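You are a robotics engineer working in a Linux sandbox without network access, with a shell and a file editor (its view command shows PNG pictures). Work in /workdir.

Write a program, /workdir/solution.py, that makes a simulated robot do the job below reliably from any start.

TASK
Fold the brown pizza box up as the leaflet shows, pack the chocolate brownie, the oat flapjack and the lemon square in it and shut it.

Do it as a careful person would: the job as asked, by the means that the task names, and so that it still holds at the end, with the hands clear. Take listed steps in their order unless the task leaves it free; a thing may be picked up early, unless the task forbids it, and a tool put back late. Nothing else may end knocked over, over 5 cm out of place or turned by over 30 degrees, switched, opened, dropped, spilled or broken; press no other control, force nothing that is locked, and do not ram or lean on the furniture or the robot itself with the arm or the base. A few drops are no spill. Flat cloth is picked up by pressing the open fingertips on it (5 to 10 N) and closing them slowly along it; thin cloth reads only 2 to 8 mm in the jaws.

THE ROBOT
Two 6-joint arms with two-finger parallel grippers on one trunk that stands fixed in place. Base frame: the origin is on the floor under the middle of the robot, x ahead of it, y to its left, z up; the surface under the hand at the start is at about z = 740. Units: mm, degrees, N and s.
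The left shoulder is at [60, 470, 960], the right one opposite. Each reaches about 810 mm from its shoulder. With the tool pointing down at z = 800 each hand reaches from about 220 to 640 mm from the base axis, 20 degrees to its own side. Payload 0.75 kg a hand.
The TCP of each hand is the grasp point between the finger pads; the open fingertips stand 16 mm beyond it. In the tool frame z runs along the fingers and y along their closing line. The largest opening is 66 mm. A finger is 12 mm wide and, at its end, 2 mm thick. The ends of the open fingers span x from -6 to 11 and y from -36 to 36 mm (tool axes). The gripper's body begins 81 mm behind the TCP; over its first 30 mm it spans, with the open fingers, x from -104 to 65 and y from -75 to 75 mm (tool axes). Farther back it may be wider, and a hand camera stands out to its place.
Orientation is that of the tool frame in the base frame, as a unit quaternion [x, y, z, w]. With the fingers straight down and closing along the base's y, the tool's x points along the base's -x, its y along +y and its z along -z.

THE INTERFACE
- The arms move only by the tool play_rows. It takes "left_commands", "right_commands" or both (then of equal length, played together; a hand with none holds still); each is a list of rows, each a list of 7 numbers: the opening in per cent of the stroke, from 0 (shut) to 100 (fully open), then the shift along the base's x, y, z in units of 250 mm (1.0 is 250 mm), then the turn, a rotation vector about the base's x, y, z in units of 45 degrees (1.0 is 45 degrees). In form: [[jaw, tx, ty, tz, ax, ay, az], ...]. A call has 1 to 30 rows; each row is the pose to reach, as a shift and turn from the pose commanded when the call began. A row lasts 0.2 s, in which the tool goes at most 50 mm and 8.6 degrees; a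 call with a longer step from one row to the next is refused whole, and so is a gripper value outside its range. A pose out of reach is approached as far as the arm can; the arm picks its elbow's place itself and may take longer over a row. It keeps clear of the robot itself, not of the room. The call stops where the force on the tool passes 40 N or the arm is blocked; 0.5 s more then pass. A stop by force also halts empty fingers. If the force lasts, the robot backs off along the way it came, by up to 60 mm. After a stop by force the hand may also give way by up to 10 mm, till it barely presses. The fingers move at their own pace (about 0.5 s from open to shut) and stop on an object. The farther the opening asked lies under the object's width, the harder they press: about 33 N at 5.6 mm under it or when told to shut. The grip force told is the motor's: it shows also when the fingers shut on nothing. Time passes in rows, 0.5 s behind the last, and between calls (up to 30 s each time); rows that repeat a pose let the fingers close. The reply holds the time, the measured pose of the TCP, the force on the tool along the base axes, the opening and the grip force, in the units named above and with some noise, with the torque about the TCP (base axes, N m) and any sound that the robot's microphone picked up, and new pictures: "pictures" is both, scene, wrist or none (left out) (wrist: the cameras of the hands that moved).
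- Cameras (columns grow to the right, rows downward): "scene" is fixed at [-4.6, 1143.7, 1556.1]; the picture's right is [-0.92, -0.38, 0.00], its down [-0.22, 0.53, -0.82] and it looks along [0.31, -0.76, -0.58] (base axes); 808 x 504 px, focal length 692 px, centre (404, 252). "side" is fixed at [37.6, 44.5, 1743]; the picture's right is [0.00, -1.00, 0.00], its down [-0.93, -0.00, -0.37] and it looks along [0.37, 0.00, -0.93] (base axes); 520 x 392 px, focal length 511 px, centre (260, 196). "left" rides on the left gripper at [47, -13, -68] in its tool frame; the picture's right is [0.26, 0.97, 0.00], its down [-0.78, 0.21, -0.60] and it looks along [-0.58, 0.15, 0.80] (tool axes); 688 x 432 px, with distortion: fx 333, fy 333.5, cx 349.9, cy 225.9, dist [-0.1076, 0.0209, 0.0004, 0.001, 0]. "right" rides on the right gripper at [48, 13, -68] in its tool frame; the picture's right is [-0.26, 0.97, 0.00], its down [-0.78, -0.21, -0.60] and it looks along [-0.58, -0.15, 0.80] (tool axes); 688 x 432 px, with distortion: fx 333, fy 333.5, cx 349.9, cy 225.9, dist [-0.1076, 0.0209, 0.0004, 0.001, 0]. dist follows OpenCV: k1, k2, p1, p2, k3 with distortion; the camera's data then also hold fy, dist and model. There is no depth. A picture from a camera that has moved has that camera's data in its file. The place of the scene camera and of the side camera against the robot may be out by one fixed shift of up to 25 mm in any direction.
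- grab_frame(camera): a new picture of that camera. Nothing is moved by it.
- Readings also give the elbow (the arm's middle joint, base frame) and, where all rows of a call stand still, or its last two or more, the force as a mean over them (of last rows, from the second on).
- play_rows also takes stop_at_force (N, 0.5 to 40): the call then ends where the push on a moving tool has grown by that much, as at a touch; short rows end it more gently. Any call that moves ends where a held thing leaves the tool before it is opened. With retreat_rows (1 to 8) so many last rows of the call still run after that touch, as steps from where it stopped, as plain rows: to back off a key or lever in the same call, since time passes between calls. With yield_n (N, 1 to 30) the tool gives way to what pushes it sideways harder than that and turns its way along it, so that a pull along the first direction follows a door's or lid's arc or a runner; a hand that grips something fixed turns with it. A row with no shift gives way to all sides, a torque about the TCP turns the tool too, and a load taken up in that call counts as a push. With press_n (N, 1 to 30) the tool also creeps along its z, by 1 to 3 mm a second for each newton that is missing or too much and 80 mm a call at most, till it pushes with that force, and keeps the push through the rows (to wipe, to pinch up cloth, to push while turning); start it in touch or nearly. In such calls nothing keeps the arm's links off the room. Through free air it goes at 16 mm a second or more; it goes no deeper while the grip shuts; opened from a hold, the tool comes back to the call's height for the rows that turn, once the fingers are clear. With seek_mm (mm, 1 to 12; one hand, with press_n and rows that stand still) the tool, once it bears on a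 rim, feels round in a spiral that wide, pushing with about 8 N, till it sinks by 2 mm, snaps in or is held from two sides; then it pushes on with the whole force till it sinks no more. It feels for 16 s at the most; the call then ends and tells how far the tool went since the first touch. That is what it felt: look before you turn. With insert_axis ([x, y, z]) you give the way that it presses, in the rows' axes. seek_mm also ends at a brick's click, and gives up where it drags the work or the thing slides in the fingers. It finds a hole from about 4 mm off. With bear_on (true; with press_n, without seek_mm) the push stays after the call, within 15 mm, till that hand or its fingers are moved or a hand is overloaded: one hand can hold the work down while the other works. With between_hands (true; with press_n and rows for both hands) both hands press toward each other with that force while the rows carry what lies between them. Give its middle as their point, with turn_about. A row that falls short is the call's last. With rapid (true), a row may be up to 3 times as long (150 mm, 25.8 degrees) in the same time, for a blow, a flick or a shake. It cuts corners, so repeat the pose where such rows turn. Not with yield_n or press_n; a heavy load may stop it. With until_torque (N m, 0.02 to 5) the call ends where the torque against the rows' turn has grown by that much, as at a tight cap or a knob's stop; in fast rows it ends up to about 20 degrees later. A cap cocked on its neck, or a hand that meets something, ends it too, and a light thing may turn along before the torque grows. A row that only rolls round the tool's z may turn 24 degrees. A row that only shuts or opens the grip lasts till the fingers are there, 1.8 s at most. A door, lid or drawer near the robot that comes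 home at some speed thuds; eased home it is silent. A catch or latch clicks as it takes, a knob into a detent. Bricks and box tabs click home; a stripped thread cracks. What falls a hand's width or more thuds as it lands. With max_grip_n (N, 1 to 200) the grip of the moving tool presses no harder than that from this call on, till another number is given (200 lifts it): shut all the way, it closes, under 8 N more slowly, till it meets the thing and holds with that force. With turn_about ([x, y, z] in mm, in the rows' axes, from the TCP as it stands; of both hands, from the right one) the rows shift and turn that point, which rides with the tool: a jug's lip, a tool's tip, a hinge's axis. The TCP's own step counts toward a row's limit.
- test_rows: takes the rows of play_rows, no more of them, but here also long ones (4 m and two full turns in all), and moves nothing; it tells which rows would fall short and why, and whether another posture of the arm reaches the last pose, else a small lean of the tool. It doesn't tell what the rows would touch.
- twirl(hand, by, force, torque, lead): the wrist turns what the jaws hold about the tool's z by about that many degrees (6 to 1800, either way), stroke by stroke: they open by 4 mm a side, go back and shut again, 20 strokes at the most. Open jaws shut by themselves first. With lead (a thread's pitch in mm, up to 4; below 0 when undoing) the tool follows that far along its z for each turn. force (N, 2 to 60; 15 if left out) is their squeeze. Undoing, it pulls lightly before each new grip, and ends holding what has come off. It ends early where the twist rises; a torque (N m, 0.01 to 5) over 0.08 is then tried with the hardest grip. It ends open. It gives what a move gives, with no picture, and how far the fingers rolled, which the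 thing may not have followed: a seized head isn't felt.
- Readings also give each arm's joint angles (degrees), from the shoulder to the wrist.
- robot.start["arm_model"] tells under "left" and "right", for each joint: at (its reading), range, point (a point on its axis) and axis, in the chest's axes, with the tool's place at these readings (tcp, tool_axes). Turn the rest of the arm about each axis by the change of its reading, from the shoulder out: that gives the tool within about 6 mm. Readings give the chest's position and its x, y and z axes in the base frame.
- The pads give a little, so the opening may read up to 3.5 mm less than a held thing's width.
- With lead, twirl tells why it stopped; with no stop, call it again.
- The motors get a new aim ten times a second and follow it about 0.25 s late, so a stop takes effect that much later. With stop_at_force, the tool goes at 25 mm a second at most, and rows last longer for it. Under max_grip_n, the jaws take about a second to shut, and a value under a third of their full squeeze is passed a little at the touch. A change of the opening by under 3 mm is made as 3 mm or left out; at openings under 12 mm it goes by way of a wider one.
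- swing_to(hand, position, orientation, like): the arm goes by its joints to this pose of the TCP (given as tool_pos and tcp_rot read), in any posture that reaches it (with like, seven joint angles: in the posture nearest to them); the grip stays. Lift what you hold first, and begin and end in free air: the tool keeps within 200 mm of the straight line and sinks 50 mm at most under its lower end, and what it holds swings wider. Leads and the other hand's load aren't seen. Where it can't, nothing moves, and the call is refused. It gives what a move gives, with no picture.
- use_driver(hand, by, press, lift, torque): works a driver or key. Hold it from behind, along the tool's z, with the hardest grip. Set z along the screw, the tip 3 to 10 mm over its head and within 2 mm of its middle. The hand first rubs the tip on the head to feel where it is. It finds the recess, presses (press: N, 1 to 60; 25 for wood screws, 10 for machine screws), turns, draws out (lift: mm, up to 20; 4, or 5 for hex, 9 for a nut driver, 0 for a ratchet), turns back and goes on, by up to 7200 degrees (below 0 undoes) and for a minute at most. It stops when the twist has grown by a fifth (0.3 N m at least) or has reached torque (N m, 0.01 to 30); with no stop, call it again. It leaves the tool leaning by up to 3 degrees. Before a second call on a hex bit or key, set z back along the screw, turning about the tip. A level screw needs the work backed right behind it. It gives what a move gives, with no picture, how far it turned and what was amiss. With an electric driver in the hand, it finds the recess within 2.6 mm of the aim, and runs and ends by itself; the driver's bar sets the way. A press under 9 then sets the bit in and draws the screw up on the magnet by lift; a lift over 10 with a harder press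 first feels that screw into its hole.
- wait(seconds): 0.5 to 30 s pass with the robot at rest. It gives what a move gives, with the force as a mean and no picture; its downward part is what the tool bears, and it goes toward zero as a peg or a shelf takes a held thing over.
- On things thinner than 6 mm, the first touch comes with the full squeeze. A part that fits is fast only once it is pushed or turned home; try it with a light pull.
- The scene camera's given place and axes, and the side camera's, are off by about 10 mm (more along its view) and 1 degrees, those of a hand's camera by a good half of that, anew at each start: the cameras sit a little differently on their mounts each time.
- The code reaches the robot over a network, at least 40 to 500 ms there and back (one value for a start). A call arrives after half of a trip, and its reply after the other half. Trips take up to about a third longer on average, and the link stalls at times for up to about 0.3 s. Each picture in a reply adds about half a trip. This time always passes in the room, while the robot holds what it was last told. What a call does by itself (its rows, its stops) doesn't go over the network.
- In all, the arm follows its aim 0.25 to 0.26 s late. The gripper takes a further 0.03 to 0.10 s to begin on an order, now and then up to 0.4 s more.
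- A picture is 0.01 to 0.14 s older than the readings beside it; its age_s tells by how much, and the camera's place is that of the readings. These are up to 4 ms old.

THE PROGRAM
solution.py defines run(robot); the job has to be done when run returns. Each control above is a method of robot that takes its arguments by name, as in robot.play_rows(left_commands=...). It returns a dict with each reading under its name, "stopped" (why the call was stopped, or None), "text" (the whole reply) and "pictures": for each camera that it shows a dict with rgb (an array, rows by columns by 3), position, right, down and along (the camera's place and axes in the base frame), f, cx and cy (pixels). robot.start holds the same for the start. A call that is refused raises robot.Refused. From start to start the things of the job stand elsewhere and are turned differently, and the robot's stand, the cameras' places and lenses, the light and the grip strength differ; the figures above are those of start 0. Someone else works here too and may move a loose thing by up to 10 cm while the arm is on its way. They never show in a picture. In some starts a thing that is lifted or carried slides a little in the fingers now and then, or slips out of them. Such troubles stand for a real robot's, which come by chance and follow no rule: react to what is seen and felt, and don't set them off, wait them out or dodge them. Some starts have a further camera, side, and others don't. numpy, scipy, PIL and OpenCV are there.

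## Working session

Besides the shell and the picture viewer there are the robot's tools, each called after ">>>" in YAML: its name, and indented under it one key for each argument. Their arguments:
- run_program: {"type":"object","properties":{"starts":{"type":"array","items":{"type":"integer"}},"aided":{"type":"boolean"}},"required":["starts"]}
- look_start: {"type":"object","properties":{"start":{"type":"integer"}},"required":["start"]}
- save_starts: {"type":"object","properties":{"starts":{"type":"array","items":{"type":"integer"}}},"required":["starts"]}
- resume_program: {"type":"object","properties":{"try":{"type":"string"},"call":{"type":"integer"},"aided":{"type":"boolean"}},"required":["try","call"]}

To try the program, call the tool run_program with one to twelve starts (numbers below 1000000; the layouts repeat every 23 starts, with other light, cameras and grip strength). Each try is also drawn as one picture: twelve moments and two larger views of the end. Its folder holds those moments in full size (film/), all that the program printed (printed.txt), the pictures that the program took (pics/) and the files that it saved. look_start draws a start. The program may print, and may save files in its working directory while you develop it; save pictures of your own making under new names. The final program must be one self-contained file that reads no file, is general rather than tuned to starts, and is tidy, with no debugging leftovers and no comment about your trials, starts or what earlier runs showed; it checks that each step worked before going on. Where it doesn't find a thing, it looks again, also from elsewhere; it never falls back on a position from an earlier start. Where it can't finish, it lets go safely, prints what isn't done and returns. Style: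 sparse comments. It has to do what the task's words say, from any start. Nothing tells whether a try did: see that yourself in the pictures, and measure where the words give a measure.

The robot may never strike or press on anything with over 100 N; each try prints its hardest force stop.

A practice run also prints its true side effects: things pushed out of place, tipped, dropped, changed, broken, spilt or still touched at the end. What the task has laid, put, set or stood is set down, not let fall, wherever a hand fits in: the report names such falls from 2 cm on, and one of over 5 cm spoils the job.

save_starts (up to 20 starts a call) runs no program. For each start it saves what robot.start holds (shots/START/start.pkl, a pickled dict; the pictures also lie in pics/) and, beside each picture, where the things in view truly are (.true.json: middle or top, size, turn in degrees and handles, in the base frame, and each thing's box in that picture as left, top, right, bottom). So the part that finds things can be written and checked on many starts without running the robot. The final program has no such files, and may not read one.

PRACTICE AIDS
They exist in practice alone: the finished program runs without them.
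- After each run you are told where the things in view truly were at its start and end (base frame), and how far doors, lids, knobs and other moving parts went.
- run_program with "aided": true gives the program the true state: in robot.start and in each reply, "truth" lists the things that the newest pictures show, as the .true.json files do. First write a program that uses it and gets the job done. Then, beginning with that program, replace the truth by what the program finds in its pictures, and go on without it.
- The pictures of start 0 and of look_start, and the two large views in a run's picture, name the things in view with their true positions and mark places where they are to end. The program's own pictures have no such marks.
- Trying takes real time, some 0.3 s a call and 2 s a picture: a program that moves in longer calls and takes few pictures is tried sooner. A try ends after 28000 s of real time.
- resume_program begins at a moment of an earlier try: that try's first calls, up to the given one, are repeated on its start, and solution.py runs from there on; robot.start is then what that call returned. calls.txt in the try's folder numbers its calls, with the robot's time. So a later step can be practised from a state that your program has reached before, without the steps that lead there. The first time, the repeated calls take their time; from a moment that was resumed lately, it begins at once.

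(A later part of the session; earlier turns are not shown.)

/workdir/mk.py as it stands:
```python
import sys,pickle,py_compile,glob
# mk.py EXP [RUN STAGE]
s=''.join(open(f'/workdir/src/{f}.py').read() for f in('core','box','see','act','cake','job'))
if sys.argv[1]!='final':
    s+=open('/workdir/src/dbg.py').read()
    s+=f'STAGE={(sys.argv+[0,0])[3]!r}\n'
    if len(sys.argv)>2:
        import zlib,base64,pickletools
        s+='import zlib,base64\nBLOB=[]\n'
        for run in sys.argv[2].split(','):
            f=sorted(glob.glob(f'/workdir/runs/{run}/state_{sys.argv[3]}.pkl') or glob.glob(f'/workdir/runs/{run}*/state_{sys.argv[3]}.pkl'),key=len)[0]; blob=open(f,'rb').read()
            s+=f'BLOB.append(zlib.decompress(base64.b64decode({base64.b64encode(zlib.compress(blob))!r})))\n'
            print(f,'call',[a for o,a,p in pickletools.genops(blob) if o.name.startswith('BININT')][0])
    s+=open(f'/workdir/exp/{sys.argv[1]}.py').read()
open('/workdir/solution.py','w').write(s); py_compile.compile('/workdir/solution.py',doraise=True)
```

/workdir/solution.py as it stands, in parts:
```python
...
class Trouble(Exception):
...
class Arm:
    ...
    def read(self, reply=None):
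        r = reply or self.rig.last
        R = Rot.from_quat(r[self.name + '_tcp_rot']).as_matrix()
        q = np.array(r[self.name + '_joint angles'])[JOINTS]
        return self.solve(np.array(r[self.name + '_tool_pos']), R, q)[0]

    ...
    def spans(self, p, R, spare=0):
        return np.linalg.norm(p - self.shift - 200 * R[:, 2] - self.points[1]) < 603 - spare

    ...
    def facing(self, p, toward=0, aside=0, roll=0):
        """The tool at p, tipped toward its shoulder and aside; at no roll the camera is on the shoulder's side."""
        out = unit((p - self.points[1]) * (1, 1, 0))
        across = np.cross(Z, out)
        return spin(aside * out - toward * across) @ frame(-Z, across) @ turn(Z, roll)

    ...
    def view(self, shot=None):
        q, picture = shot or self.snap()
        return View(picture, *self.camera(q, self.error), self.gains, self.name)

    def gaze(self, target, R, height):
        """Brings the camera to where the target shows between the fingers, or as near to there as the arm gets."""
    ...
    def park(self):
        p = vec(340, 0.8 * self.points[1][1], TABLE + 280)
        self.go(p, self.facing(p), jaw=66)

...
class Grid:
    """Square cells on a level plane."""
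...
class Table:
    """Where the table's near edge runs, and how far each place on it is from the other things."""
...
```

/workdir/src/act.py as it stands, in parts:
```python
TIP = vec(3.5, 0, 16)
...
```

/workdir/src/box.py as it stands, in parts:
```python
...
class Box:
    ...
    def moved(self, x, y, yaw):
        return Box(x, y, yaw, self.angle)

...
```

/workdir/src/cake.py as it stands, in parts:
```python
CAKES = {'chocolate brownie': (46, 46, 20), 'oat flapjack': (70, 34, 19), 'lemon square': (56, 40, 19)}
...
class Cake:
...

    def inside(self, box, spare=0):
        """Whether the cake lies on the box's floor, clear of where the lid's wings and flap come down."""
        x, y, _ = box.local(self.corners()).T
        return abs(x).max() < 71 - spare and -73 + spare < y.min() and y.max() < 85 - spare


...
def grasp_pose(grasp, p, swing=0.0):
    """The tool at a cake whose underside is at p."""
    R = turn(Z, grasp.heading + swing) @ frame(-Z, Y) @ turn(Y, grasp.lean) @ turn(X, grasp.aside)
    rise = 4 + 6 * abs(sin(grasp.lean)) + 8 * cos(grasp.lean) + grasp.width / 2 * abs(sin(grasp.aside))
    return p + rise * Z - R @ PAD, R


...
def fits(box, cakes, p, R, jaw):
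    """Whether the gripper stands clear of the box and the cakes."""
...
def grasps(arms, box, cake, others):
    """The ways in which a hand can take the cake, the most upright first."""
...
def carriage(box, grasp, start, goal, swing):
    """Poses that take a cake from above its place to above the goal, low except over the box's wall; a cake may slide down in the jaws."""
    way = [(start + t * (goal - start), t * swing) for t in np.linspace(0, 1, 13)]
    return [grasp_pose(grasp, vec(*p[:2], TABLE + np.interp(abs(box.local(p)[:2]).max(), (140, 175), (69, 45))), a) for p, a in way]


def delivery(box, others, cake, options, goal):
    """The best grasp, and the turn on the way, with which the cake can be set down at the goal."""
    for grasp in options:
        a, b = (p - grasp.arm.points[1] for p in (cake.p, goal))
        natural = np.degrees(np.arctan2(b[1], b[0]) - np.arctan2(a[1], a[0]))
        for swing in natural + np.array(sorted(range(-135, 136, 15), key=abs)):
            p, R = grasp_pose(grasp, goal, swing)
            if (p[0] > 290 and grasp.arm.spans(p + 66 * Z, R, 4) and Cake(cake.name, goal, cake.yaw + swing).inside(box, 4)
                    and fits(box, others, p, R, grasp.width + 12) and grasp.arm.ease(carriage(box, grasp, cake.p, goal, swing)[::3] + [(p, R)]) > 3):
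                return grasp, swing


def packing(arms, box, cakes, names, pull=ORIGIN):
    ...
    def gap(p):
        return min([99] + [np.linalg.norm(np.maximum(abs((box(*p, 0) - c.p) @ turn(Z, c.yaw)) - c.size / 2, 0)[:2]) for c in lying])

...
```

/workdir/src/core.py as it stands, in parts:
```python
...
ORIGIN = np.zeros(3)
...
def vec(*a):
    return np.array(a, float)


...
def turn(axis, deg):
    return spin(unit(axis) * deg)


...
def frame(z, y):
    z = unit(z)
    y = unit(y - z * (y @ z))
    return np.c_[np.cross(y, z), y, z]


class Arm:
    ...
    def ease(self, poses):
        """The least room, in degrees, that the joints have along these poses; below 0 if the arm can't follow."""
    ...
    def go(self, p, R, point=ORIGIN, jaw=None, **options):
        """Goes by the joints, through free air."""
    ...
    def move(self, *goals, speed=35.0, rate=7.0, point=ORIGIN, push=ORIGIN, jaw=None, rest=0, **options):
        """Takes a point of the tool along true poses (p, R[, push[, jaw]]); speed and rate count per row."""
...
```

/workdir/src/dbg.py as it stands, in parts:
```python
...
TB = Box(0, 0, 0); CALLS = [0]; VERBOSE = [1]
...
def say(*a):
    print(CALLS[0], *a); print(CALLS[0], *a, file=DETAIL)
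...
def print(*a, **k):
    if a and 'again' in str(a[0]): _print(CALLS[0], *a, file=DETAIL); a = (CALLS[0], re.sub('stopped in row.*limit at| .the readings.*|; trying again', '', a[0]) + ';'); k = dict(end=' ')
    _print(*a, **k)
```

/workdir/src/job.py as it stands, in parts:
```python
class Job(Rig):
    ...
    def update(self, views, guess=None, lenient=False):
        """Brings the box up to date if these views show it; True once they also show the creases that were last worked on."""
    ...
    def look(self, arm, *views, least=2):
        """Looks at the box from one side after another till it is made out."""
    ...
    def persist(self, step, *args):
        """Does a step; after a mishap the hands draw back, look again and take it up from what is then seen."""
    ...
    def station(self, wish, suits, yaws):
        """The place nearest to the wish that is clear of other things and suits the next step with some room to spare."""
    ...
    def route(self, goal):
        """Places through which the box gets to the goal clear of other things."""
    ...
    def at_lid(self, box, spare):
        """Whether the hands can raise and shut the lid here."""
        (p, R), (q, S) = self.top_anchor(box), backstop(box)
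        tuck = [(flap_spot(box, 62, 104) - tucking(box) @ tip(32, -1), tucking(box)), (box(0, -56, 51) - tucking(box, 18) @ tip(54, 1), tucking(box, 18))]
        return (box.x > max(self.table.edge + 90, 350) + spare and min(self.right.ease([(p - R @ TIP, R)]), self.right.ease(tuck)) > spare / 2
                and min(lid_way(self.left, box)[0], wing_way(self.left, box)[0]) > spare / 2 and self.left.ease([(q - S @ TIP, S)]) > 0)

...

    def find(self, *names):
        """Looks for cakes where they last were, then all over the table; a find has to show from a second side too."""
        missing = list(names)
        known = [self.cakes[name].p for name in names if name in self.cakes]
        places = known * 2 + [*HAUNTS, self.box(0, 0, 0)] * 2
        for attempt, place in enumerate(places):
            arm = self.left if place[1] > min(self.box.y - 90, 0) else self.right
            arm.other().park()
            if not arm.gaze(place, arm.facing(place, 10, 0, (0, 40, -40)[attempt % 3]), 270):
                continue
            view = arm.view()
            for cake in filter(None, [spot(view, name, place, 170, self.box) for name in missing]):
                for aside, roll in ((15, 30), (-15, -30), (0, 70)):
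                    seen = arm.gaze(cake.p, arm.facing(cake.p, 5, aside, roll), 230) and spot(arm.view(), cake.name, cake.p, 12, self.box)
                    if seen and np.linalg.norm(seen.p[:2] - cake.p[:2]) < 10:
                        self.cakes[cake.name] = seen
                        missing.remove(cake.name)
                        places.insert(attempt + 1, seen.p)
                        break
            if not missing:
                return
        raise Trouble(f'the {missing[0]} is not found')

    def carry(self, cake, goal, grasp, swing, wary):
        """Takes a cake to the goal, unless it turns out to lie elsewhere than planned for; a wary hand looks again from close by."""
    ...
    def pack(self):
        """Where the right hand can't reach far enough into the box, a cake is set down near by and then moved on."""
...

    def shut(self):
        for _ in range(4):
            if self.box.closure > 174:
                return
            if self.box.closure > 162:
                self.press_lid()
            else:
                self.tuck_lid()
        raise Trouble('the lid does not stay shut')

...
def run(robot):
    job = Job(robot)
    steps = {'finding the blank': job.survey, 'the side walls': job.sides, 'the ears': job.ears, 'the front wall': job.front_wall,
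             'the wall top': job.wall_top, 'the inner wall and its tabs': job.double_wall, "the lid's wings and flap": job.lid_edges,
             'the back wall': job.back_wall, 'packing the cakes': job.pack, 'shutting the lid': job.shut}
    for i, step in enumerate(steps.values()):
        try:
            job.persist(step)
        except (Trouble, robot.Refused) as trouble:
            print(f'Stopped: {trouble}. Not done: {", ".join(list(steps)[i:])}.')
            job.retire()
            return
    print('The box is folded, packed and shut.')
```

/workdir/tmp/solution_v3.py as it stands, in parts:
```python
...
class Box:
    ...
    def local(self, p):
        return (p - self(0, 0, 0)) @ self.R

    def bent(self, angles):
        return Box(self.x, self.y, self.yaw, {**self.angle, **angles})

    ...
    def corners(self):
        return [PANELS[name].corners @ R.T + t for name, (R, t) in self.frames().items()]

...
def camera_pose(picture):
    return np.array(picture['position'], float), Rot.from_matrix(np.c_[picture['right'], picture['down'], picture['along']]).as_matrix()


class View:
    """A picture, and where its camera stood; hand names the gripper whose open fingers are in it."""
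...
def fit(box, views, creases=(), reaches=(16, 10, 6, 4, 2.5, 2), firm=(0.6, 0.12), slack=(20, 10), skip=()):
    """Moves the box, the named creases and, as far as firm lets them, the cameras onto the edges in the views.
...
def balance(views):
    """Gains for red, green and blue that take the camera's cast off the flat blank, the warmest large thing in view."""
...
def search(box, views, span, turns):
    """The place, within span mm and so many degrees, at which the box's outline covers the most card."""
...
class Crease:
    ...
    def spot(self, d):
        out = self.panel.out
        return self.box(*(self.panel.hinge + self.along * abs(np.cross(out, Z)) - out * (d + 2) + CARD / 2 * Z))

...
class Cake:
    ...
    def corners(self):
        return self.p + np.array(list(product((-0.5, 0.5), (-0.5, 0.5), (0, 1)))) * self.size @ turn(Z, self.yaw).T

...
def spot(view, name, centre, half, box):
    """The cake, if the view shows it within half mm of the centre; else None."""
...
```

```bash
cd /workdir; nproc; cat > tmp/rel2.py <<'E'
import sys,json,cv2,numpy as np,glob
import importlib.util
from multiprocessing import Pool
sp=importlib.util.spec_from_file_location('s','/workdir/tmp/solution_v3.py'); S=importlib.util.module_from_spec(sp); sp.loader.exec_module(S)
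cv2.setNumThreads(1)
def one(d):
    def load(f):
        j=json.load(open(f[:-4]+'.json')); j['rgb']=cv2.imread(f)[...,::-1].copy(); return j
    fs=sorted(glob.glob(f'{d}/pics/*_left.png'),key=lambda f:int(f.split('/')[-1].split('_')[0]))
    g=S.balance([S.View(p,*S.camera_pose(p),hand='left') for p in map(load,fs[1:15])])
    ang={'left side':90,'right side':90,'front':89.4,'top':90,'inner':88.6,'back':41,'lid':0,'flap':45,'left wing':90,'right wing':90,**dict.fromkeys(S.EARS,89.5)}
    res=[d]
    for f in (fs[-6],fs[-4]):
        p=load(f); v=S.View(p,*S.camera_pose(p),g,'left')
        b=S.search(S.Box(380,50,0).bent(ang),[v],140,15)
        b,met,H=S.fit(b,[v],{'back':8,'flap':10,'left wing':5,'right wing':5},reaches=(40,25,16,10,6,4,2.5,2,2),firm=(15,6),slack=(1e-3,1e-3))
        out=f'  {f.split("/")[-1][:3]} box {b.x:.0f},{b.y:.0f},{b.yaw:.0f} met {met:.2f}'
        for name in S.CAKES:
            c=S.spot(v,name,b(0,0,0),80,b)
            if c:
                x,y,_=b.local(c.corners()).T
                out+=f' | {name.split()[1][:4]} {b.local(c.p)[:2].round()} y {y.min():.0f} x {abs(x).max():.0f}'
        res.append(out)
    return '\n'.join(res)
ds=sorted(sum([glob.glob(f'runs/{p}_*') for p in sys.argv[1:]],[]))
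with Pool(4) as P:
    for r in P.imap(one,ds): print(r)
E
time OMP_NUM_THREADS=1 OPENBLAS_NUM_THREADS=1 python3 tmp/rel2.py 129 130 131; ls runs/*/state_*.pkl | sed 's/.*state_//' | sort | uniq -c; cat exp/g.py exp/u.py exp/w.py; cat d.sh
```

```text
2
runs/129_start236
  860 box 384,138,6 met 1.04
  870 box 384,158,-0 met 0.98 | brow [19. 45.] y 12 x 51 | flap [-34. -12.] y -49 x 55 | squa [ 37. -30.] y -59 x 57
runs/129_start237
  827 box 384,154,15 met 1.03 | brow [-44. -14.] y -37 x 67 | flap [ 34. -26.] y -61 x 53 | squa [-1. 45.] y 11 x 35
  838 box 392,190,-0 met 0.84 | brow [-39. -19.] y -43 x 63 | squa [-1. 31.] y -3 x 35
runs/129_start238
  843 box 372,94,15 met 1.03 | brow [-42. -15.] y -41 x 67 | flap [ 32. -30.] y -68 x 65 | squa [-2. 46.] y 12 x 33
  854 box 416,134,0 met 0.99 | brow [-35. -19.] y -45 x 61 | flap [ 33. -32.] y -70 x 66 | squa [-2. 42.] y 8 x 32
runs/129_start239
  773 box 372,62,12 met 1.06 | brow [ 37. -15.] y -43 x 64 | flap [-33. -29.] y -68 x 65 | squa [-1. 41.] y 7 x 32
  783 box 412,126,3 met 1.06 | brow [ 37. -17.] y -44 x 64 | flap [-32. -31.] y -70 x 64 | squa [-3. 37.] y 3 x 34
runs/129_start240
  833 box 364,-10,6 met 0.90 | brow [-19. -35.] y -59 x 43 | flap [-29.  38.] y -0 x 56 | squa [37. 24.] y 4 x 65
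  844 box 412,90,3 met 1.08 | brow [-21. -40.] y -64 x 44 | squa [36. 20.] y -0 x 65
runs/129_start241
  731 box 372,106,3 met 0.96 | brow [-20. -38.] y -64 x 46 | flap [-35.  32.] y -4 x 54 | squa [36.  2.] y -29 x 62
  736 box 364,110,6 met 1.05 | squa [36.  3.] y -28 x 61
runs/130_start242
  861 box 408,-10,-3 met 0.74 | brow [-30. -35.] y -67 x 61 | squa [31.  3.] y -18 x 59
  871 box 432,178,-6 met 0.57 | squa [ 38. -22.] y -42 x 66
runs/130_start243
  839 box 380,-2,-0 met 1.03 | brow [-39. -19.] y -43 x 62 | flap [ 29. -34.] y -73 x 59 | squa [-3. 40.] y 15 x 34
  844 box 368,18,-3 met 1.00 | brow [-39. -18.] y -42 x 63 | flap [ 31. -32.] y -71 x 61 | squa [-1. 42.] y 17 x 32
runs/130_start244
  770 box 360,-14,-0 met 1.03 | brow [-41. -18.] y -41 x 64 | squa [-37.  40.] y 12 x 58
  780 box 388,122,3 met 0.93 | brow [-36. -25.] y -48 x 60 | squa [-37.  33.] y 3 x 60
runs/130_start245
  888 box 380,2,0 met 1.00 | brow [ 41. -18.] y -41 x 64 | flap [-33. -28.] y -67 x 62 | squa [-1. 40.] y 7 x 28
  898 box 404,150,3 met 1.07 | brow [ 40. -30.] y -54 x 63 | flap [-34. -33.] y -72 x 62 | squa [ 0. 32.] y -1 x 28
runs/130_start246
  794 box 348,-6,6 met 0.82 | brow [-20. -32.] y -64 x 52 | flap [-31.  40.] y 4 x 49 | squa [34. 25.] y 2 x 64
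  804 box 408,66,6 met 0.80 | brow [-25. -37.] y -69 x 57 | squa [31. 18.] y -5 x 62
runs/130_start247
  883 box 380,-38,3 met 1.02 | brow [ 41. -16.] y -40 x 64 | flap [-36. -28.] y -67 x 66 | squa [-1. 43.] y 11 x 27
  893 box 416,118,3 met 1.18 | brow [ 42. -21.] y -44 x 65 | flap [-31. -32.] y -71 x 59 | squa [ 1. 38.] y 7 x 26
runs/131_start248
  862 box 416,-26,3 met 1.04 | brow [-39. -19.] y -43 x 63 | flap [ 30. -30.] y -69 x 60 | squa [-4. 42.] y 13 x 37
  867 box 420,-30,0 met 1.03 | brow [-38. -18.] y -42 x 62 | flap [ 31. -28.] y -67 x 62 | squa [-3. 44.] y 15 x 37
runs/131_start249
  858 box 412,-2,3 met 1.10 | brow [-45. -18.] y -42 x 69 | flap [ 32. -30.] y -69 x 64 | squa [-3. 44.] y 13 x 28
  869 box 432,106,6 met 1.05 | brow [-39. -22.] y -49 x 65 | flap [ 31. -43.] y -82 x 62 | squa [-0. 33.] y 1 x 26
runs/131_start250
  767 box 360,2,3 met 1.01 | brow [ 37. -18.] y -43 x 63 | flap [-35. -31.] y -68 x 59 | squa [-3. 42.] y 8 x 38
  778 box 392,130,-3 met 1.05 | brow [ 36. -32.] y -55 x 60 | flap [-36. -35.] y -73 x 58 | squa [-2. 34.] y 1 x 36
runs/131_start251
  890 box 372,86,9 met 1.05 | brow [ 37. -38.] y -61 x 60 | flap [-49. -36.] y -55 x 84 | squa [-39. -35.] y -56 x 68
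  900 box 404,114,6 met 1.05 | brow [ 39. -41.] y -65 x 62 | flap [-2. 34.] y -5 x 33 | squa [-35. -36.] y -56 x 64
runs/131_start252
  784 box 368,126,-3 met 0.77 | brow [-40. -22.] y -47 x 65 | flap [ 34. -38.] y -76 x 58 | squa [ 2. 33.] y 3 x 36
  789 box 356,134,-0 met 1.01 | flap [ 33. -33.] y -71 x 57 | squa [ 0. 43.] y 12 x 35
runs/131_start253
  825 box 388,58,0 met 1.00 | brow [-34. -18.] y -42 x 58 | flap [ 32. -32.] y -71 x 62 | squa [-4. 37.] y 5 x 38
  831 box 392,34,0 met 1.05 | brow [-36. -17.] y -40 x 59 | flap [ 31. -30.] y -69 x 61 | squa [-4. 40.] y 8 x 38
     61 back_wall.pkl
     70 double_wall.pkl
     77 ears.pkl
      1 end.pkl
     78 front_wall.pkl
      2 latch.pkl
     66 lid_edges.pkl
     53 pack.pkl
      5 roll.pkl
     48 shut.pkl
     79 sides.pkl
     98 survey.pkl
     77 wall_top.pkl
STEPS='survey sides ears front_wall wall_top double_wall lid_edges back_wall pack shut'.split()
VERBOSE[0]=0
@guard
def run(j):
    for s in STEPS[STEPS.index(STAGE)+1:][:1]: j.persist(getattr(j,s)); mark(j,s)
STEPS='survey sides ears front_wall wall_top double_wall'.split()
VERBOSE[0]=0
@guard
def run(j):
    for s in STEPS: j.persist(getattr(j,s)); mark(j,s)
VERBOSE[0]=0
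def roll(self, tilts, press, creep=0):
    p, w = self.foot(), self.arm.width()
    for a in tilts:
        self.arm.move((p - creep * a / 40 * self.inward - self.tilt(a) @ self.heel(w - 5 * (a / 40) ** 2), self.tilt(a)), push=-press * Z)
        ww=self.arm.width(); detail('a',round(a),'in',self.box.local(self.arm.at(self.heel(ww))),'out',self.box.local(self.arm.at(self.heel(ww)*(1,-1,1))),f'w{ww:.1f} LW{TB.angle[self.name]:.1f} LID{TB.angle["lid"]:.1f} BW{TB.angle["back"]:.1f}')
        if ww<35: break
Crease.roll=roll
_firm=Crease.firm; ADD=[0]
Crease.firm=lambda s:_firm(s)+ADD[0]
@guard
def run(j):
    name='left wing'
    j.place((j.box.x,150,0), lambda box, spare: j.foldable(box, name, spare, 25))
    c=Crease(j.left,j.box,name); c.hover(); j.peek(j.left); say(c.along,c.lean,c.side,c.room)
    for add,grip in((0,14),(5,14),(9,14),(9,20)):
        ADD[0]=add; c.box=j.box; j.unsure={name:(0,84)}; detail('TRY',add,grip)
        c.stroke(0,grip,3,26); j.peek(j.left)
        if TB.angle[name]>6: break
#!/bin/bash
# d.sh RUN [from] [to]
f=$(ls -d /workdir/runs/$1* | head -1); [ -d /workdir/runs/$1 ] && f=/workdir/runs/$1
awk -v a=${2:-0} -v b=${3:-99999} '$1>=a && $1<=b' $f/detail.txt | grep -v -E "${SKIP:-look\.|snap|hold\.|land\.|slide|park|sync}" | cut -c1-${W:-130}
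real	0m56.976s
user	1m49.391s
sys	0m0.764s
```

```bash
cd /workdir; ls -d runs/*/state_pack.pkl | tail -14; for r in $(ls -d runs/*/state_shut.pkl | tail -5); do d=$(dirname $r); echo $d; awk '/== pack/{f=1} f' $d/detail.txt | grep -E "slide|brow|flap\[|squa" | head -12 | cut -c1-200; done; cat src/act.py | grep -n "^def \|^class \|    def "
```

```text
runs/109_start57/state_pack.pkl
runs/109_start61/state_pack.pkl
runs/116_start118/state_pack.pkl
runs/116_start120/state_pack.pkl
runs/116_start124/state_pack.pkl
runs/116_start125/state_pack.pkl
runs/116_start126/state_pack.pkl
runs/116_start130/state_pack.pkl
runs/128_start1030/state_pack.pkl
runs/128_start1039/state_pack.pkl
runs/128_start1062/state_pack.pkl
runs/128_start1141/state_pack.pkl
runs/128_start1151/state_pack.pkl
runs/128_start231/state_pack.pkl
runs/128_start1039
889 place.slide.go l[-92  -1  90] F[-3  4  2] w44/0
890 place.slide.move l[-93   2  11] F[0 1 3] w44/0
891 place.slide.move l[-87   0  12] F[-7 11  2] w2/22 T 395,1,0 brow[38 24 13]93 flap[-33  40  13]100 squa[-17 -31  13]95 BW=40
892 place.slide.move l[-75 112  11] F[ 6 -8 -5] w2/22 T 406,111,-1 brow[40 20 13]91 flap[-33  39  12]98 squa[-17 -32  12]92
893 place.slide.move l[-82 114  11] F[ 6 -8 -5] w40/0 brow[39 20 13]91
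894 place.slide.move l[-83 111 111] F[ 1 -1 -5] w40/0
901 tuck_lid.hold.move r[  0 -83  54] F[-2 -2 23] w0/4 flap[-33  39  13]98 squa[-17 -32  13]92
902 tuck_lid.push_lid.go l[-15 262 210] F[-6 -1 -2] w0/17 flap[-33  39  12]98 squa[-17 -32  12]92
906 tuck_lid.push_lid.move l[  1 -40 133] F[-7  6  0] w0/17 brow[40 20 13]91 flap[-33  39  13]98 squa[-17 -32  13]92 LID=57
907 shut.tuck_lid.move r[  0 -92  61] F[ 8  9 -6] w0/5 flap[-33  39  12]98 squa[-17 -32  12]92
915 shut.tuck_lid.move l[ 1 96  0] F[-1  1 24] w0/17 flap[-32  39  12]98 squa[-17 -33  12]92 FL=56
919 retire.withdraw.move l[  0 104  36] F[ 6 -3 -5] w0/17 brow[39 20 13]91 flap[-33  39  12]98 squa[-17 -32  12]92 BW=88 LID=66 FL=70
runs/128_start1062
864 place.slide.go l[-93  -1  88] F[-5 10  0] w44/0
865 place.slide.move l[-94  -1  12] F[-2  2  3] w44/0
866 place.slide.move l[-85  -2  12] F[-5 11  2] w2/19 T 398,6,1 brow[38 22 13]94
867 place.slide.move l[-75 107  11] F[ 6 -9 -6] w2/19 T 405,111,0 brow[39 12 13]88 flap[-34  37  12]97 squa[-22 -36  12]90 BW=37
868 place.slide.move l[-83 109  10] F[ 7 -8 -6] w40/0
869 place.slide.move l[-84 109 110] F[ 1  0 -6] w40/0
876 tuck_lid.hold.move r[ -1 -82  54] F[ 0 -2 24] w0/7 brow[39 13 13]89 flap[-34  38  12]97
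881 tuck_lid.push_lid.move l[  1 -42 133] F[-7  7  0] w0/18 flap[-34  38  13]97 squa[-22 -36  13]90 LID=58
882 shut.tuck_lid.move r[ -2 -92  62] F[ 6  9 -5] w0/6 flap[-34  38  12]97 squa[-22 -36  12]90
890 shut.tuck_lid.move l[ 1 95  0] F[ 0  3 27] w0/19 T 405,110,0 brow[39 12 13]89 flap[-34  37  12]97 FL=68
901 retire.withdraw.move l[ 2 95  0] F[ 0  0 -3] w0/19 T 406,110,0 squa[-22 -37  12]90
902 retire.withdraw.move l[ -2 100  35] F[ 6 -4 -6] w0/19 T 406,113,0 brow[38 11 13]89 flap[-35  36  12]97 BW=86 LID=81 FL=91 LBE=89
runs/128_start1141
728 place.slide.go l[-94   0  89] F[-4  9  0] w44/0
729 place.slide.move l[-95  -1  13] F[ 1 -1  3] w44/0
730 place.slide.move l[-86  -2  13] F[-4  5  2] w2/24 T 362,-3,-1 flap[-35 -29  12]89 squa[-1 40 12]86
731 place.slide.move l[-56 110  13] F[ 3 -5 -4] w2/24 T 393,107,-2 brow[ 37 -17  13]174 flap[-34 -28  13]87 squa[ 0 40 13]85
732 place.slide.move l[-65 112  12] F[ 4 -7 -4] w40/0 brow[ 38 -17  13]174 flap[-34 -28  12]87 squa[ 0 40 12]85
733 place.slide.move l[-65 110 112] F[ 1 -1 -5] w40/0
740 tuck_lid.hold.move r[  1 -82  54] F[ 1  1 22] w0/0 flap[-34 -28  13]87 squa[ 0 40 13]85
741 tuck_lid.push_lid.go l[-17 259 213] F[-6 -1 -1] w0/7 flap[-34 -28  12]87 squa[ 0 40 12]85
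744 tuck_lid.push_lid.move l[  1 217 139] F[ 2  1 -3] w0/7 flap[-34 -28  13]87 squa[ 0 40 13]85
746 shut.tuck_lid.move r[  0 -92  62] F[ 7  7 -6] w0/0 flap[-34 -28  12]87 squa[ 0 40 12]85
751 withdraw.park.go l[-68 265 263] F[ 7 -2  1] w66/0 T 381,114,-2 flap[-33 -29  12]88 LID=30
762 tuck_lid.hold.move r[  1 -82  54] F[ 3  3 22] w0/5 flap[-33 -29  13]88 squa[ 0 40 13]85
runs/128_start1151
814 place.slide.go l[-93   0  90] F[ 1 -1  4] w47/0
815 place.slide.move l[-94  -1  13] F[ 1 -1  2] w44/0
816 place.slide.move l[-84   1  12] F[-3  5  3] w2/33 T 407,110,10 brow[18 45 13]-33 flap[-35 -11  13]-79 squa[ 37 -33  13]-87
817 place.slide.move l[-73  22  12] F[  3 -10  -3] w2/20 T 415,119,0 brow[18 46 13]-42 flap[-35 -11  12]-89 squa[ 38 -32  12]-96
818 place.slide.move l[-81  26  11] F[ 5 -9 -5] w40/0
819 place.slide.move l[-80  26 110] F[ 0 -1 -5] w40/0
830 tuck_lid.push_lid.move l[  3 215 139] F[ 5  1 -4] w0/0 T 415,120,0 brow[18 45 13]-42 flap[-35 -12  12]-89 squa[ 38 -33  12]-96
831 tuck_lid.push_lid.move l[  2 -42 133] F[-7  7  1] w0/0 flap[-35 -12  13]-89 squa[ 38 -33  13]-96 LID=58
832 shut.tuck_lid.move r[  0 -92  60] F[ 9  9 -6] w0/8 flap[-35 -12  12]-89 squa[ 38 -33  12]-96
833 shut.tuck_lid.move r[   1 -136   91] F[ 7  7 -4] w0/8 T 415,119,0 brow[18 46 13]-42 flap[-35 -11  12]-89 squa[ 38 -32  12]-96
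836 shut.tuck_lid.move r[ -1 -73 125] F[0 1 3] w40/0 T 415,120,0 brow[18 45 13]-42 flap[-35 -12  12]-89 squa[ 38 -33  12]-96 LID=63 FL=57
857 retire.withdraw.move l[ 6 95  4] F[-1  1 -6] w0/0 T 416,117,0 brow[18 45 13]-43 flap[-35 -11  12]-89 squa[ 38 -33  12]-97 BW=89 LID=84 FL=93
runs/128_start231
788 tuck_lid.hold.move r[  0 -83  53] F[ 1  1 23] w0/6 brow[40 48 13]0
792 tuck_lid.push_lid.move l[ -1 215 138] F[ 1  1 -4] w0/0 T 415,119,5 brow[40 47 13]0 flap[-35  41  12]116 squa[-20 -30  12]-82
793 tuck_lid.push_lid.move l[  2 -43 132] F[-7  8  0] w0/0 flap[-35  41  13]116 LID=58
794 shut.tuck_lid.move r[ -1 -92  61] F[ 8  6 -6] w0/7 flap[-35  41  12]116
798 shut.tuck_lid.move r[  1 -73 127] F[1 1 4] w40/0 squa[-20 -29  12]-82 LID=63 FL=53
802 shut.tuck_lid.move l[ 1 97  1] F[ 0  3 29] w0/0 T 415,117,5 flap[-34  42  12]116 squa[-20 -29  12]-81 FL=56
811 shut.tuck_lid.move r[ -2 -62  83] F[ 2 -1  3] w32/2 brow[40 48 13]0 LID=74 FL=105
815 shut.tuck_lid.move r[ -2 -69  62] F[-9 -7  2] w31/1 brow[40 47 13]0 LID=83 FL=93
816 shut.tuck_lid.move r[ -3 -73  61] F[-7 -6  1] w40/0 flap[-35  41  12]116
822 shut.tuck_lid.move l[  0 125 127] F[ 1  0 -6] w0/0 T 415,116,5 brow[40 47 13]1 BW=88 LID=94 LBE=90
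6:def tip(jaw, side, back=0.0):
10:def cos(a):
14:def sin(a):
18:def either(arm, Q, *points):
23:def hold(arm, p, R, press=18, jaw=0):
29:def unhold(arm, height=110):
35:def sink(arm, p, point):
43:class Crease:
46:    def __init__(self, arm, box, name):
59:    def ease(self):
63:    def suits(self, box):
68:    def inward(self):
71:    def spot(self, d):
75:    def tilt(self, a):
78:    def heel(self, jaw):
82:    def foot(self):
85:    def firm(self):
89:    def hover(self):
92:    def touch(self, p):
97:    def land(self, d):
108:    def rock(self, p, path, **options):
112:    def roll(self, tilts, press, creep=0):
117:    def stroke(self, angle, grip, rate, most, relief):
144:    def bend(self, tilt):
153:    def sweep(self, jaw, dwell, relief, d=42):
167:    def leave(self):
171:def withdraw(arm):
182:def ear_pose(box, name, angle, side, wall=92):
189:def ear_way(arm, box, name):
191:    def room(side):
198:def fold_ear(arm, box, name, dwell):
211:def pinch_way(arm, box, x):
217:def pinch_wall(arm, box, x, grip):
228:def front_pose(box, u, z, lean, jaw=0, push=0, press=0, side=0):
234:def wedge_lean(z):
239:def under_front(box, angle, force=0.0, reach=40):
247:def raising(box):
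254:def top_pose(box, side, front, lean, back=0.0):
260:def top_way(arm, box):
264:def fold_top(arm, box, dwell):
284:def rolling(box, side):
288:def wing_pose(box, angle, along, side, rise=0.0):
295:def wing_way(arm, box):
299:def lift_lid(arm, box):
313:def lid_pose(box, angle, side, gap=0.0):
325:def lid_way(arm, box):
329:def push_lid(arm, box, end):
340:def flap_spot(box, lid, flap, gap=0.0):
344:def tucking(box, lean=44):
348:def backstop(box):
```

```bash
cd /workdir; cat > exp/s.py <<'E'
VERBOSE[0]=0
def rel(): return np.array([TB.local(vec(*TRUTH[n]['centre']))[:2] for n in CAKES])
def slide(self, goal, speed, grip, push=0):
    arm, box = self.left, self.box
    side = -1
    way = [box] + self.route(goal)
    spot, outside = vec(84 * side, 0, 14), vec(93 * side, 0, 14)
    Q = max((turn(axis, lean) @ frame(-Z, s * X) for axis, lean in ((X, 0), (X, -10), (X, -20)) for s in (1, -1)),
            key=lambda Q: min(8, arm.ease([(b(*spot) - b.R @ Q @ TIP, b.R @ Q) for b in way])) - Q[2, 2])
    arm.go(box(*outside) + 76 * Z, box.R @ Q, point=TIP, jaw=44)
    arm.move((box(*outside), None), point=TIP, speed=15)
    arm.move((box(*spot), None, ORIGIN, 0), point=TIP, speed=3, max_grip_n=grip, rest=2)
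    arm.move(*[(b(*spot), b.R @ Q) for b in way[1:]], point=TIP, speed=speed, rate=speed/5, rest=1)
    t=TRUTH['box']; z=(t['centre'][2],t['tilt'])
    arm.move((goal(*outside), None, ORIGIN, 40), point=TIP, speed=3)
    arm.move((goal(*outside) + 100 * Z, None), point=TIP, speed=20)
    self.box = goal
    self.look(arm)
    return z
@guard
def run(j):
    j.look(j.left)
    a=(j.box.x,j.box.y,0); b=(400,110,0)
    for speed,grip in ((15,20),(5,20),(2.5,20),(8,20),(5,8),(15,8)):
        for g in (b,a):
            r=rel(); z=slide(j,j.box.moved(*g),speed,grip); say(speed,grip,g[1]>50,z,(rel()-r).ravel().round())
E
python3 mk.py s 128_start1062 pack
```

```text
/workdir/runs/128_start1062/state_pack.pkl call 863
```

>>> resume_program:
  try: "128_start1062"
  call: 863
  aided: true

```text
start 1062: the program ran to its end; ended at 2614 s after 126 calls; force stops 1, the hardest at 40 N; side effects: none; picture: runs/132_start1062/film.png
truly, at the start (base frame, mm): brown pizza box middle [476.0, 265.0, 741.0], turned 30.0 degrees; chocolate brownie middle [655.0, -205.0, 758.0], turned 79.0 degrees; brown pizza box inside top [475.0, 267.0, 743.0], turned 30.0 degrees; oat flapjack middle [578.0, -182.0, 757.0], turned 69.0 degrees; lemon square middle [502.0, -159.0, 757.0], turned 76.0 degrees; brown pizza box left side middle [382.0, 212.0, 741.0], turned to 0.0 degrees (shut 90.0, open 0.0); brown pizza box left front ear middle [438.0, 112.0, 741.0], turned to -0.0 degrees (shut 90.0, open 0.0); brown pizza box left back ear middle [326.0, 310.0, 741.0], turned to 0.0 degrees (shut 90.0, open 0.0); brown pizza box front wall middle [532.0, 167.0, 741.0], turned to -0.0 degrees (shut 90.0, open 0.0); brown pizza box wall top middle [545.0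, 143.0, 741.0], turned to -0.0 degrees (shut 90.0, open 0.0); brown pizza box inner wall middle [558.0, 120.0, 741.0], turned to 0.0 degrees (shut 90.0, open 0.0); brown pizza box back wall middle [420.0, 364.0, 741.0], turned to -0.0 degrees (shut 90.0, open 0.0); brown pizza box left lid wing middle [279.0, 412.0, 741.0], turned to 0.0 degrees (shut 90.0, open 0.0); brown pizza box right side middle [570.0, 319.0, 741.0], turned to -0.0 degrees (shut 90.0, open 0.0); brown pizza box right front ear middle [626.0, 219.0, 741.0], turned to -0.0 degrees (shut 90.0, open 0.0); brown pizza box lid middle [366.0, 458.0, 741.0], turned to -0.0 degrees (shut 90.0, open 0.0)
truly, at the end (base frame, mm): brown pizza box middle [401.0, 27.0, 741.0], turned 2.0 degrees; chocolate brownie middle [439.0, 35.0, 753.0], turned 88.0 degrees; brown pizza box inside top [401.0, 29.0, 743.0], turned 2.0 degrees; oat flapjack middle [366.0, 60.0, 752.0], turned 100.0 degrees; lemon square middle [379.0, -10.0, 752.0], turned 93.0 degrees; brown pizza box lid flap middle [389.0, 293.0, 883.0], turned to 58.8 degrees (shut 90.0, open 0.0); brown pizza box left lid wing middle [315.0, 214.0, 834.0], turned to 94.0 degrees (shut 90.0, open 0.0); brown pizza box lid middle [392.0, 225.0, 816.0], turned to -1.5 degrees (shut 90.0, open 0.0); brown pizza box right lid wing middle [471.0, 220.0, 834.0], turned to 94.6 degrees (shut 90.0, open 0.0); brown pizza box left back ear middle [340.0, 110.0, 766.0], turned to 90.0 degrees (shut 90.0, open 0.0); brown pizza box back wall middle [396.0, 136.0, 756.0], turned to 35.5 degrees (shut 90.0, open 0.0); brown pizza box right back ear middle [454.0, 115.0, 766.0], turned to 89.8 degrees (shut 90.0, open 0.0); brown pizza box left side middle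 [317.0, 23.0, 766.0], turned to 89.8 degrees (shut 90.0, open 0.0); brown pizza box right side middle [485.0, 30.0, 766.0], turned to 89.3 degrees (shut 90.0, open 0.0); brown pizza box wall top middle [404.0, -59.0, 790.0], turned to 90.4 degrees (shut 90.0, open 0.0); brown pizza box inner wall middle [404.0, -55.0, 766.0], turned to 88.7 degrees (shut 90.0, open 0.0)
truly, parts that move: brown pizza box left side turns from 90 (shut) to 0 (open) degrees: 0 at the start, 0 to 145.4 on the way, 89.8 at the end; brown pizza box left front ear turns from 90 (shut) to 0 (open) degrees: -0 at the start, -21.4 to 156.3 on the way, 89.6 at the end; brown pizza box left back ear turns from 90 (shut) to 0 (open) degrees: 0 at the start, -21.8 to 156.4 on the way, 90 at the end; brown pizza box front wall turns from 90 (shut) to 0 (open) degrees: -0 at the start, -2.6 to 90.6 on the way, 89.4 at the end; brown pizza box wall top turns from 90 (shut) to 0 (open) degrees: -0 at the start, -1.4 to 100.1 on the way, 90.4 at the end; brown pizza box inner wall turns from 90 (shut) to 0 (open) degrees: 0 at the start, 0 to 107.4 on the way, 88.7 at the end; brown pizza box back wall turns from 90 (shut) to 0 (open) degrees: -0 at the start, -0.6 to 90.5 on the way, 35.5 at the end; brown pizza box left lid wing turns from 90 (shut) to 0 (open) degrees: 0 at the start, 0 to 157.3 on the way, 94 at the end
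877 15 20 True (742.0, 0) [ 0.  0. -0. -0.  0.  0.]
887 15 20 False (741.0, 0) [ 0. -1.  1.  1. -1.  1.]
897 5 20 True (741.0, 0) [ 1. -3. -0. -0.  0. -1.]
907 5 20 False (741.0, 0) [-1.  1. -0.  1.  0. -1.]
918 2.5 20 True (741.0, 0) [ 2. -4.  1. -1.  1.  1.]
929 2.5 20 False (741.0, 0) [-1.  0. -0. -0.  0. -1.]
939 8 20 True (741.0, 0) [ 1. -1. -1.  1. -1.  1.]
949 8 20 False (741.0, 0) [ 0. -1.  1. -1.  1. -1.]
959 5 8 True (742.0, 0) [ 0. -5.  0. -1.  1. -1.]
969 5 8 False (741.0, 0) [-0.  2. -1. -0. -1.  1.]
979 15 8 True (742.0, 0) [ -0. -12.   1.  -2.  -3.  -4.]
989 15 8 False (741.0, 0) [-2.  8. -0. -1. -1.  2.]
```

```bash
cd /workdir; cp -r src src_bak17; python3 - <<'E'
import re
def sub(f,a,b):
    s=open(f).read(); assert s.count(a)==1,(f,a,s.count(a)); open(f,'w').write(s.replace(a,b))
c='src/cake.py'; j='src/job.py'
sub(c,'''    def inside(self, box, spare=0):''','''    def gap(self, points):
        """How near the points come to the cake, seen from above."""
        return np.linalg.norm(np.maximum(abs((points - self.p) @ turn(Z, self.yaw)) - self.size / 2, 0)[..., :2], axis=-1).min()

    def inside(self, box, spare=0):''')
sub(c,'''        return min([99] + [np.linalg.norm(np.maximum(abs((box(*p, 0) - c.p) @ turn(Z, c.yaw)) - c.size / 2, 0)[:2]) for c in lying])''',
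'''        return min([99] + [cake.gap(box(*p, 0)) for cake in lying])''')
sub(c,'''def delivery(box, others, cake, options, goal):''','''def arrives(box, others, cake, goal, grasp, swing):
    """Whether the hand can take the cake to the goal and let go of it there."""
    p, R = grasp_pose(grasp, goal, swing)
    return (p[0] > 290 and grasp.arm.spans(p + 66 * Z, R, 4) and Cake(cake.name, goal, cake.yaw + swing).inside(box, 4)
            and fits(box, others, p, R, grasp.width + 12) and grasp.arm.ease(carriage(box, grasp, cake.p, goal, swing)[::3] + [(p, R)]) > 3)


def delivery(box, others, cake, options, goal):''')
sub(c,'''            p, R = grasp_pose(grasp, goal, swing)
            if (p[0] > 290 and grasp.arm.spans(p + 66 * Z, R, 4) and Cake(cake.name, goal, cake.yaw + swing).inside(box, 4)
                    and fits(box, others, p, R, grasp.width + 12) and grasp.arm.ease(carriage(box, grasp, cake.p, goal, swing)[::3] + [(p, R)]) > 3):
                return grasp, swing
''','''            if arrives(box, others, cake, goal, grasp, swing):
                return grasp, swing
''')
open(c,'a').write('''

def straightening(arms, box, cakes, cake):
    """A near place where a packed cake is well clear of the walls and the other cakes, with its grasp and turn."""
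    others = [other for other in cakes.values() if other is not cake]
    steps = sorted(product(range(-24, 25, 4), range(-24, 25, 4), range(-30, 31, 10)), key=lambda step: np.linalg.norm(vec(*step) * (1, 1, 0.5)))
    places = [Cake(cake.name, cake.p + box.R @ vec(x, y, 0), cake.yaw + swing) for x, y, swing in steps]
    places = [place for place in places if place.inside(box, 6) and all(min(place.gap(c.corners()), c.gap(place.corners())) > 4 for c in others)]
    for grasp, place in product(grasps(arms, box, cake, others), places):
        if arrives(box, others, cake, place.p, grasp, place.yaw - cake.yaw):
            return place.p, grasp, place.yaw - cake.yaw
''')
sub(j,'''                for aside, roll in ((15, 30), (-15, -30), (0, 70)):
                    seen = arm.gaze(cake.p, arm.facing(cake.p, 5, aside, roll), 230) and spot(arm.view(), cake.name, cake.p, 12, self.box)
                    if seen and np.linalg.norm(seen.p[:2] - cake.p[:2]) < 10:
                        self.cakes[cake.name] = seen
                        missing.remove(cake.name)
                        places.insert(attempt + 1, seen.p)
                        break
''','''                if self.confirm(arm, cake.name, cake.p, 10):
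                    missing.remove(cake.name)
                    places.insert(attempt + 1, self.cakes[cake.name].p)
''')
sub(j,'''    def find(self, *names):''','''    def confirm(self, arm, name, p, within):
        """Whether a close look shows the cake within so many mm of p; if so, its place is noted."""
        for aside, roll in ((15, 30), (-15, -30), (0, 70)):
            seen = arm.gaze(p, arm.facing(p, 5, aside, roll), 230) and spot(arm.view(), name, p, within + 2, self.box)
            if seen and np.linalg.norm(seen.p[:2] - p[:2]) < within:
                self.cakes[name] = seen
                return True
        return False

    def find(self, *names):''')
sub(j,'''    def shut(self):
''','''    def arrange(self):
        """Brings the box to where it can be shut; a cake that has crept to where the flap or a wing comes down is moved back."""
        for _ in range(5):
            before = self.box
            self.place((400, 110, 0), self.at_lid, near=150)
            for name in CAKES:
                if not self.confirm(self.left, name, self.box(*before.local(self.cakes[name].p)), 22):
                    self.find(name)
            astray = [cake for cake in self.cakes.values() if not cake.inside(self.box, -2)]
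            if not astray:
                return
            plan = straightening(self.arms, self.box, self.cakes, astray[0])
            if plan:
                self.carry(astray[0], *plan, wary=False)
                self.right.park()
                self.look(self.left)
            else:
                self.pack()
        raise Trouble('the cakes do not lie clear of the walls')

    def shut(self):
''')
sub(j,"""'packing the cakes': job.pack, 'shutting the lid': job.shut}""","""'packing the cakes': job.pack, 'making room for the lid': job.arrange,
             'shutting the lid': job.shut}""")
E
cat > tmp/st.py <<'E'
import sys,glob,pickle,time,numpy as np,importlib.util
from multiprocessing import Pool
sp=importlib.util.spec_from_file_location('s','/workdir/tmp/v4.py'); S=importlib.util.module_from_spec(sp); sp.loader.exec_module(S)
S.cv2.setNumThreads(1)
def one(f):
    s=pickle.load(open(f,'rb')); j=S.Job.__new__(S.Job); j.box=S.Box(*s['box'])
    j.arms=j.left,j.right=S.Arm.__new__(S.Arm),S.Arm.__new__(S.Arm)
    for a,d in zip(j.arms,s['arms']): vars(a).update(d)
    j.table=S.Table.__new__(S.Table); j.table.grid=S.Grid((450,200),(400,650),4); j.table.edge,j.table.gap=s['st']['table']
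    b0=j.box; b=b0 if j.at_lid(b0,0) else j.station((400,110,0),j.at_lid,(0,-10,10,-20,20))
    cakes={n:S.Cake(n,b(*b0.local(p)),y+b.yaw-b0.yaw) for n,(p,y) in s['cakes'].items()}
    ym={n:b.local(c.corners())[:,1].min() for n,c in cakes.items()}; n0=min(ym,key=ym.get); d=-79-ym[n0]
    cakes={n:S.Cake(n,c.p+b.R@S.vec(0,d if n==n0 else .6*d,0),c.yaw) for n,c in cakes.items()}
    t=time.time(); p=S.straightening(j.arms,b,cakes,cakes[n0])
    return f"{f.split('/')[1]} box {b.x:.0f},{b.y:.0f} {n0[-4:]} {b.local(cakes[n0].p)[:2].round()} d{d:.0f} -> "+(f"{b.local(p[0])[:2].round()} {p[1].arm.name} lean {p[1].lean},{p[1].aside} sw {p[2]:.0f}" if p else 'NONE')+f' {time.time()-t:.1f}s'
with Pool(2) as P:
    for r in P.imap(one,sorted(glob.glob('runs/1[012][0-9]_*/state_pack.pkl'))[-24:]): print(r)
E
python3 mk.py final; cp solution.py tmp/v4.py; time OMP_NUM_THREADS=1 OPENBLAS_NUM_THREADS=1 python3 tmp/st.py
```

```text
106_start49 box 367,49 wnie [-20. -52.] d-17 -> NONE 0.2s
106_start50 box 402,1 uare [-17. -50.] d-17 -> NONE 0.3s
106_start51 box 410,110 jack [ 29. -40.] d-11 -> [ 25. -28.] left lean 0,0 sw -10 0.2s
106_start52 box 410,120 uare [ 38. -51.] d-19 -> [ 38. -35.] left lean 0,10 sw 0 0.2s
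106_start67 box 400,110 wnie [ 37. -55.] d-20 -> [ 37. -39.] left lean 0,10 sw 0 0.2s
108_start60 box 400,110 jack [-34. -44.] d-14 -> [-34. -28.] left lean 0,0 sw 20 0.3s
109_start53 box 390,140 jack [ 32. -43.] d-13 -> [ 32. -31.] left lean 0,0 sw -10 0.2s
109_start54 box 400,110 jack [ 32. -41.] d-10 -> [ 32. -29.] left lean 0,0 sw 10 0.2s
109_start55 box 369,71 wnie [-22. -47.] d-13 -> NONE 0.2s
109_start56 box 400,110 wnie [-19. -56.] d-20 -> [-19. -40.] left lean 0,0 sw 10 0.3s
109_start57 box 373,80 jack [ 31. -41.] d-11 -> [ 35. -29.] left lean 0,0 sw 10 0.3s
109_start61 box 400,110 jack [-32. -40.] d-13 -> [-40. -28.] left lean 10,0 sw 10 0.2s
116_start118 box 369,49 wnie [-21. -51.] d-16 -> [-37. -39.] left lean -20,10 sw -20 0.2s
116_start120 box 402,43 jack [ 31. -40.] d-10 -> [ 27. -28.] left lean 0,10 sw -10 0.2s
116_start124 box 400,110 wnie [-17. -48.] d-15 -> [-25. -40.] left lean 15,0 sw 20 0.2s
116_start125 box 400,110 wnie [-21. -56.] d-20 -> NONE 0.3s
116_start126 box 369,79 uare [ 34. -47.] d-7 -> [ 34. -35.] left lean 0,10 sw 10 0.3s
116_start130 box 400,110 jack [-34. -40.] d-13 -> [-34. -28.] left lean 0,0 sw 10 0.2s
128_start1030 box 401,-1 jack [ 32. -40.] d-11 -> [ 44. -28.] right lean 5,10 sw -30 0.3s
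128_start1039 box 410,110 uare [-18. -50.] d-18 -> NONE 0.3s
128_start1062 box 410,110 uare [-19. -50.] d-16 -> NONE 0.3s
128_start1141 box 400,110 jack [-34. -44.] d-15 -> [-38. -28.] left lean 0,0 sw 10 0.3s
128_start1151 box 420,120 uare [ 39. -49.] d-15 -> [ 39. -37.] left lean 0,10 sw 10 0.2s
128_start231 box 420,116 uare [-19. -50.] d-19 -> [ -3. -34.] left lean 0,0 sw 10 0.3s
real	0m5.079s
user	0m8.241s
sys	0m0.178s
```

```bash
cd /workdir; sed -i "s|else 'NONE')|else 'NONE g%d'%len(S.grasps(j.arms,b,cakes[n0],[c for c in cakes.values() if c.name!=n0]))+str([(b.local(c.p)[:2].round().tolist(),round(c.yaw-b.yaw)%180) for c in cakes.values()]))|" tmp/st.py; OMP_NUM_THREADS=1 OPENBLAS_NUM_THREADS=1 python3 tmp/st.py | grep NONE
cat > exp/s.py <<'E'
VERBOSE[0]=0
def show(j,tag):
    out=tag
    for n in CAKES:
        x=TRUTH[n]; t=Cake(n,vec(*x['centre'][:2],743),x['yaw']); a=TB.local(t.corners()); b=j.box.local(j.cakes[n].corners())
        out+=f" | {n[-4:]} y {b[:,1].min():.0f}({a[:,1].min():.0f}) x {abs(b[:,0]).max():.0f}({abs(a[:,0]).max():.0f}) t{x['tilt']}"
    say(out)
_st=straightening
def straightening(arms,box,cakes,cake):
    p=_st(arms,box,cakes,cake); show(STATE['job'],'astray'); say(cake.name,p and (box.local(p[0]).round(),p[1].arm.name,p[1].lean,p[1].aside,p[2])); return p
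@guard
def run(j):
    j.look(j.left)
    j.persist(j.arrange); show(j,'first')
    n='lemon square'; c=j.cakes[n]
    g=grasps(j.arms,j.box,c,[o for o in j.cakes.values() if o is not c])[0]
    d=-79-j.box.local(c.corners())[:,1].min(); old=c
    j.carry(c,c.p+j.box.R@vec(0,d,0),g,0,False); j.cakes[n]=old; j.right.park(); j.look(j.left)
    j.persist(j.arrange); show(j,'second')
    j.persist(j.shut); show(j,'shut')
E
python3 mk.py s 128_start1062 pack
```

```text
106_start49 box 367,49 wnie [-20. -52.] d-17 -> NONE g7[([-20.0, -52.0], 12), ([-35.0, 24.0], 76), ([36.0, -7.0], 72)] 0.3s
106_start50 box 402,1 uare [-17. -50.] d-17 -> NONE g53[([-33.0, 27.0], 98), ([-17.0, -50.0], 92), ([36.0, 14.0], 2)] 0.6s
109_start55 box 369,71 wnie [-22. -47.] d-13 -> NONE g0[([-22.0, -47.0], 42), ([-35.0, 28.0], 88), ([34.0, -6.0], 81)] 0.3s
116_start125 box 400,110 wnie [-21. -56.] d-20 -> NONE g38[([36.0, 6.0], 0), ([-21.0, -56.0], 179), ([-34.0, 22.0], 109)] 0.5s
128_start1039 box 410,110 uare [-18. -50.] d-18 -> NONE g42[([38.0, 13.0], 3), ([-33.0, 29.0], 99), ([-18.0, -50.0], 94)] 0.5s
128_start1062 box 410,110 uare [-19. -50.] d-16 -> NONE g42[([-35.0, 28.0], 98), ([-19.0, -50.0], 93), ([38.0, 12.0], 2)] 0.5s
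/workdir/runs/128_start1062/state_pack.pkl call 863
```

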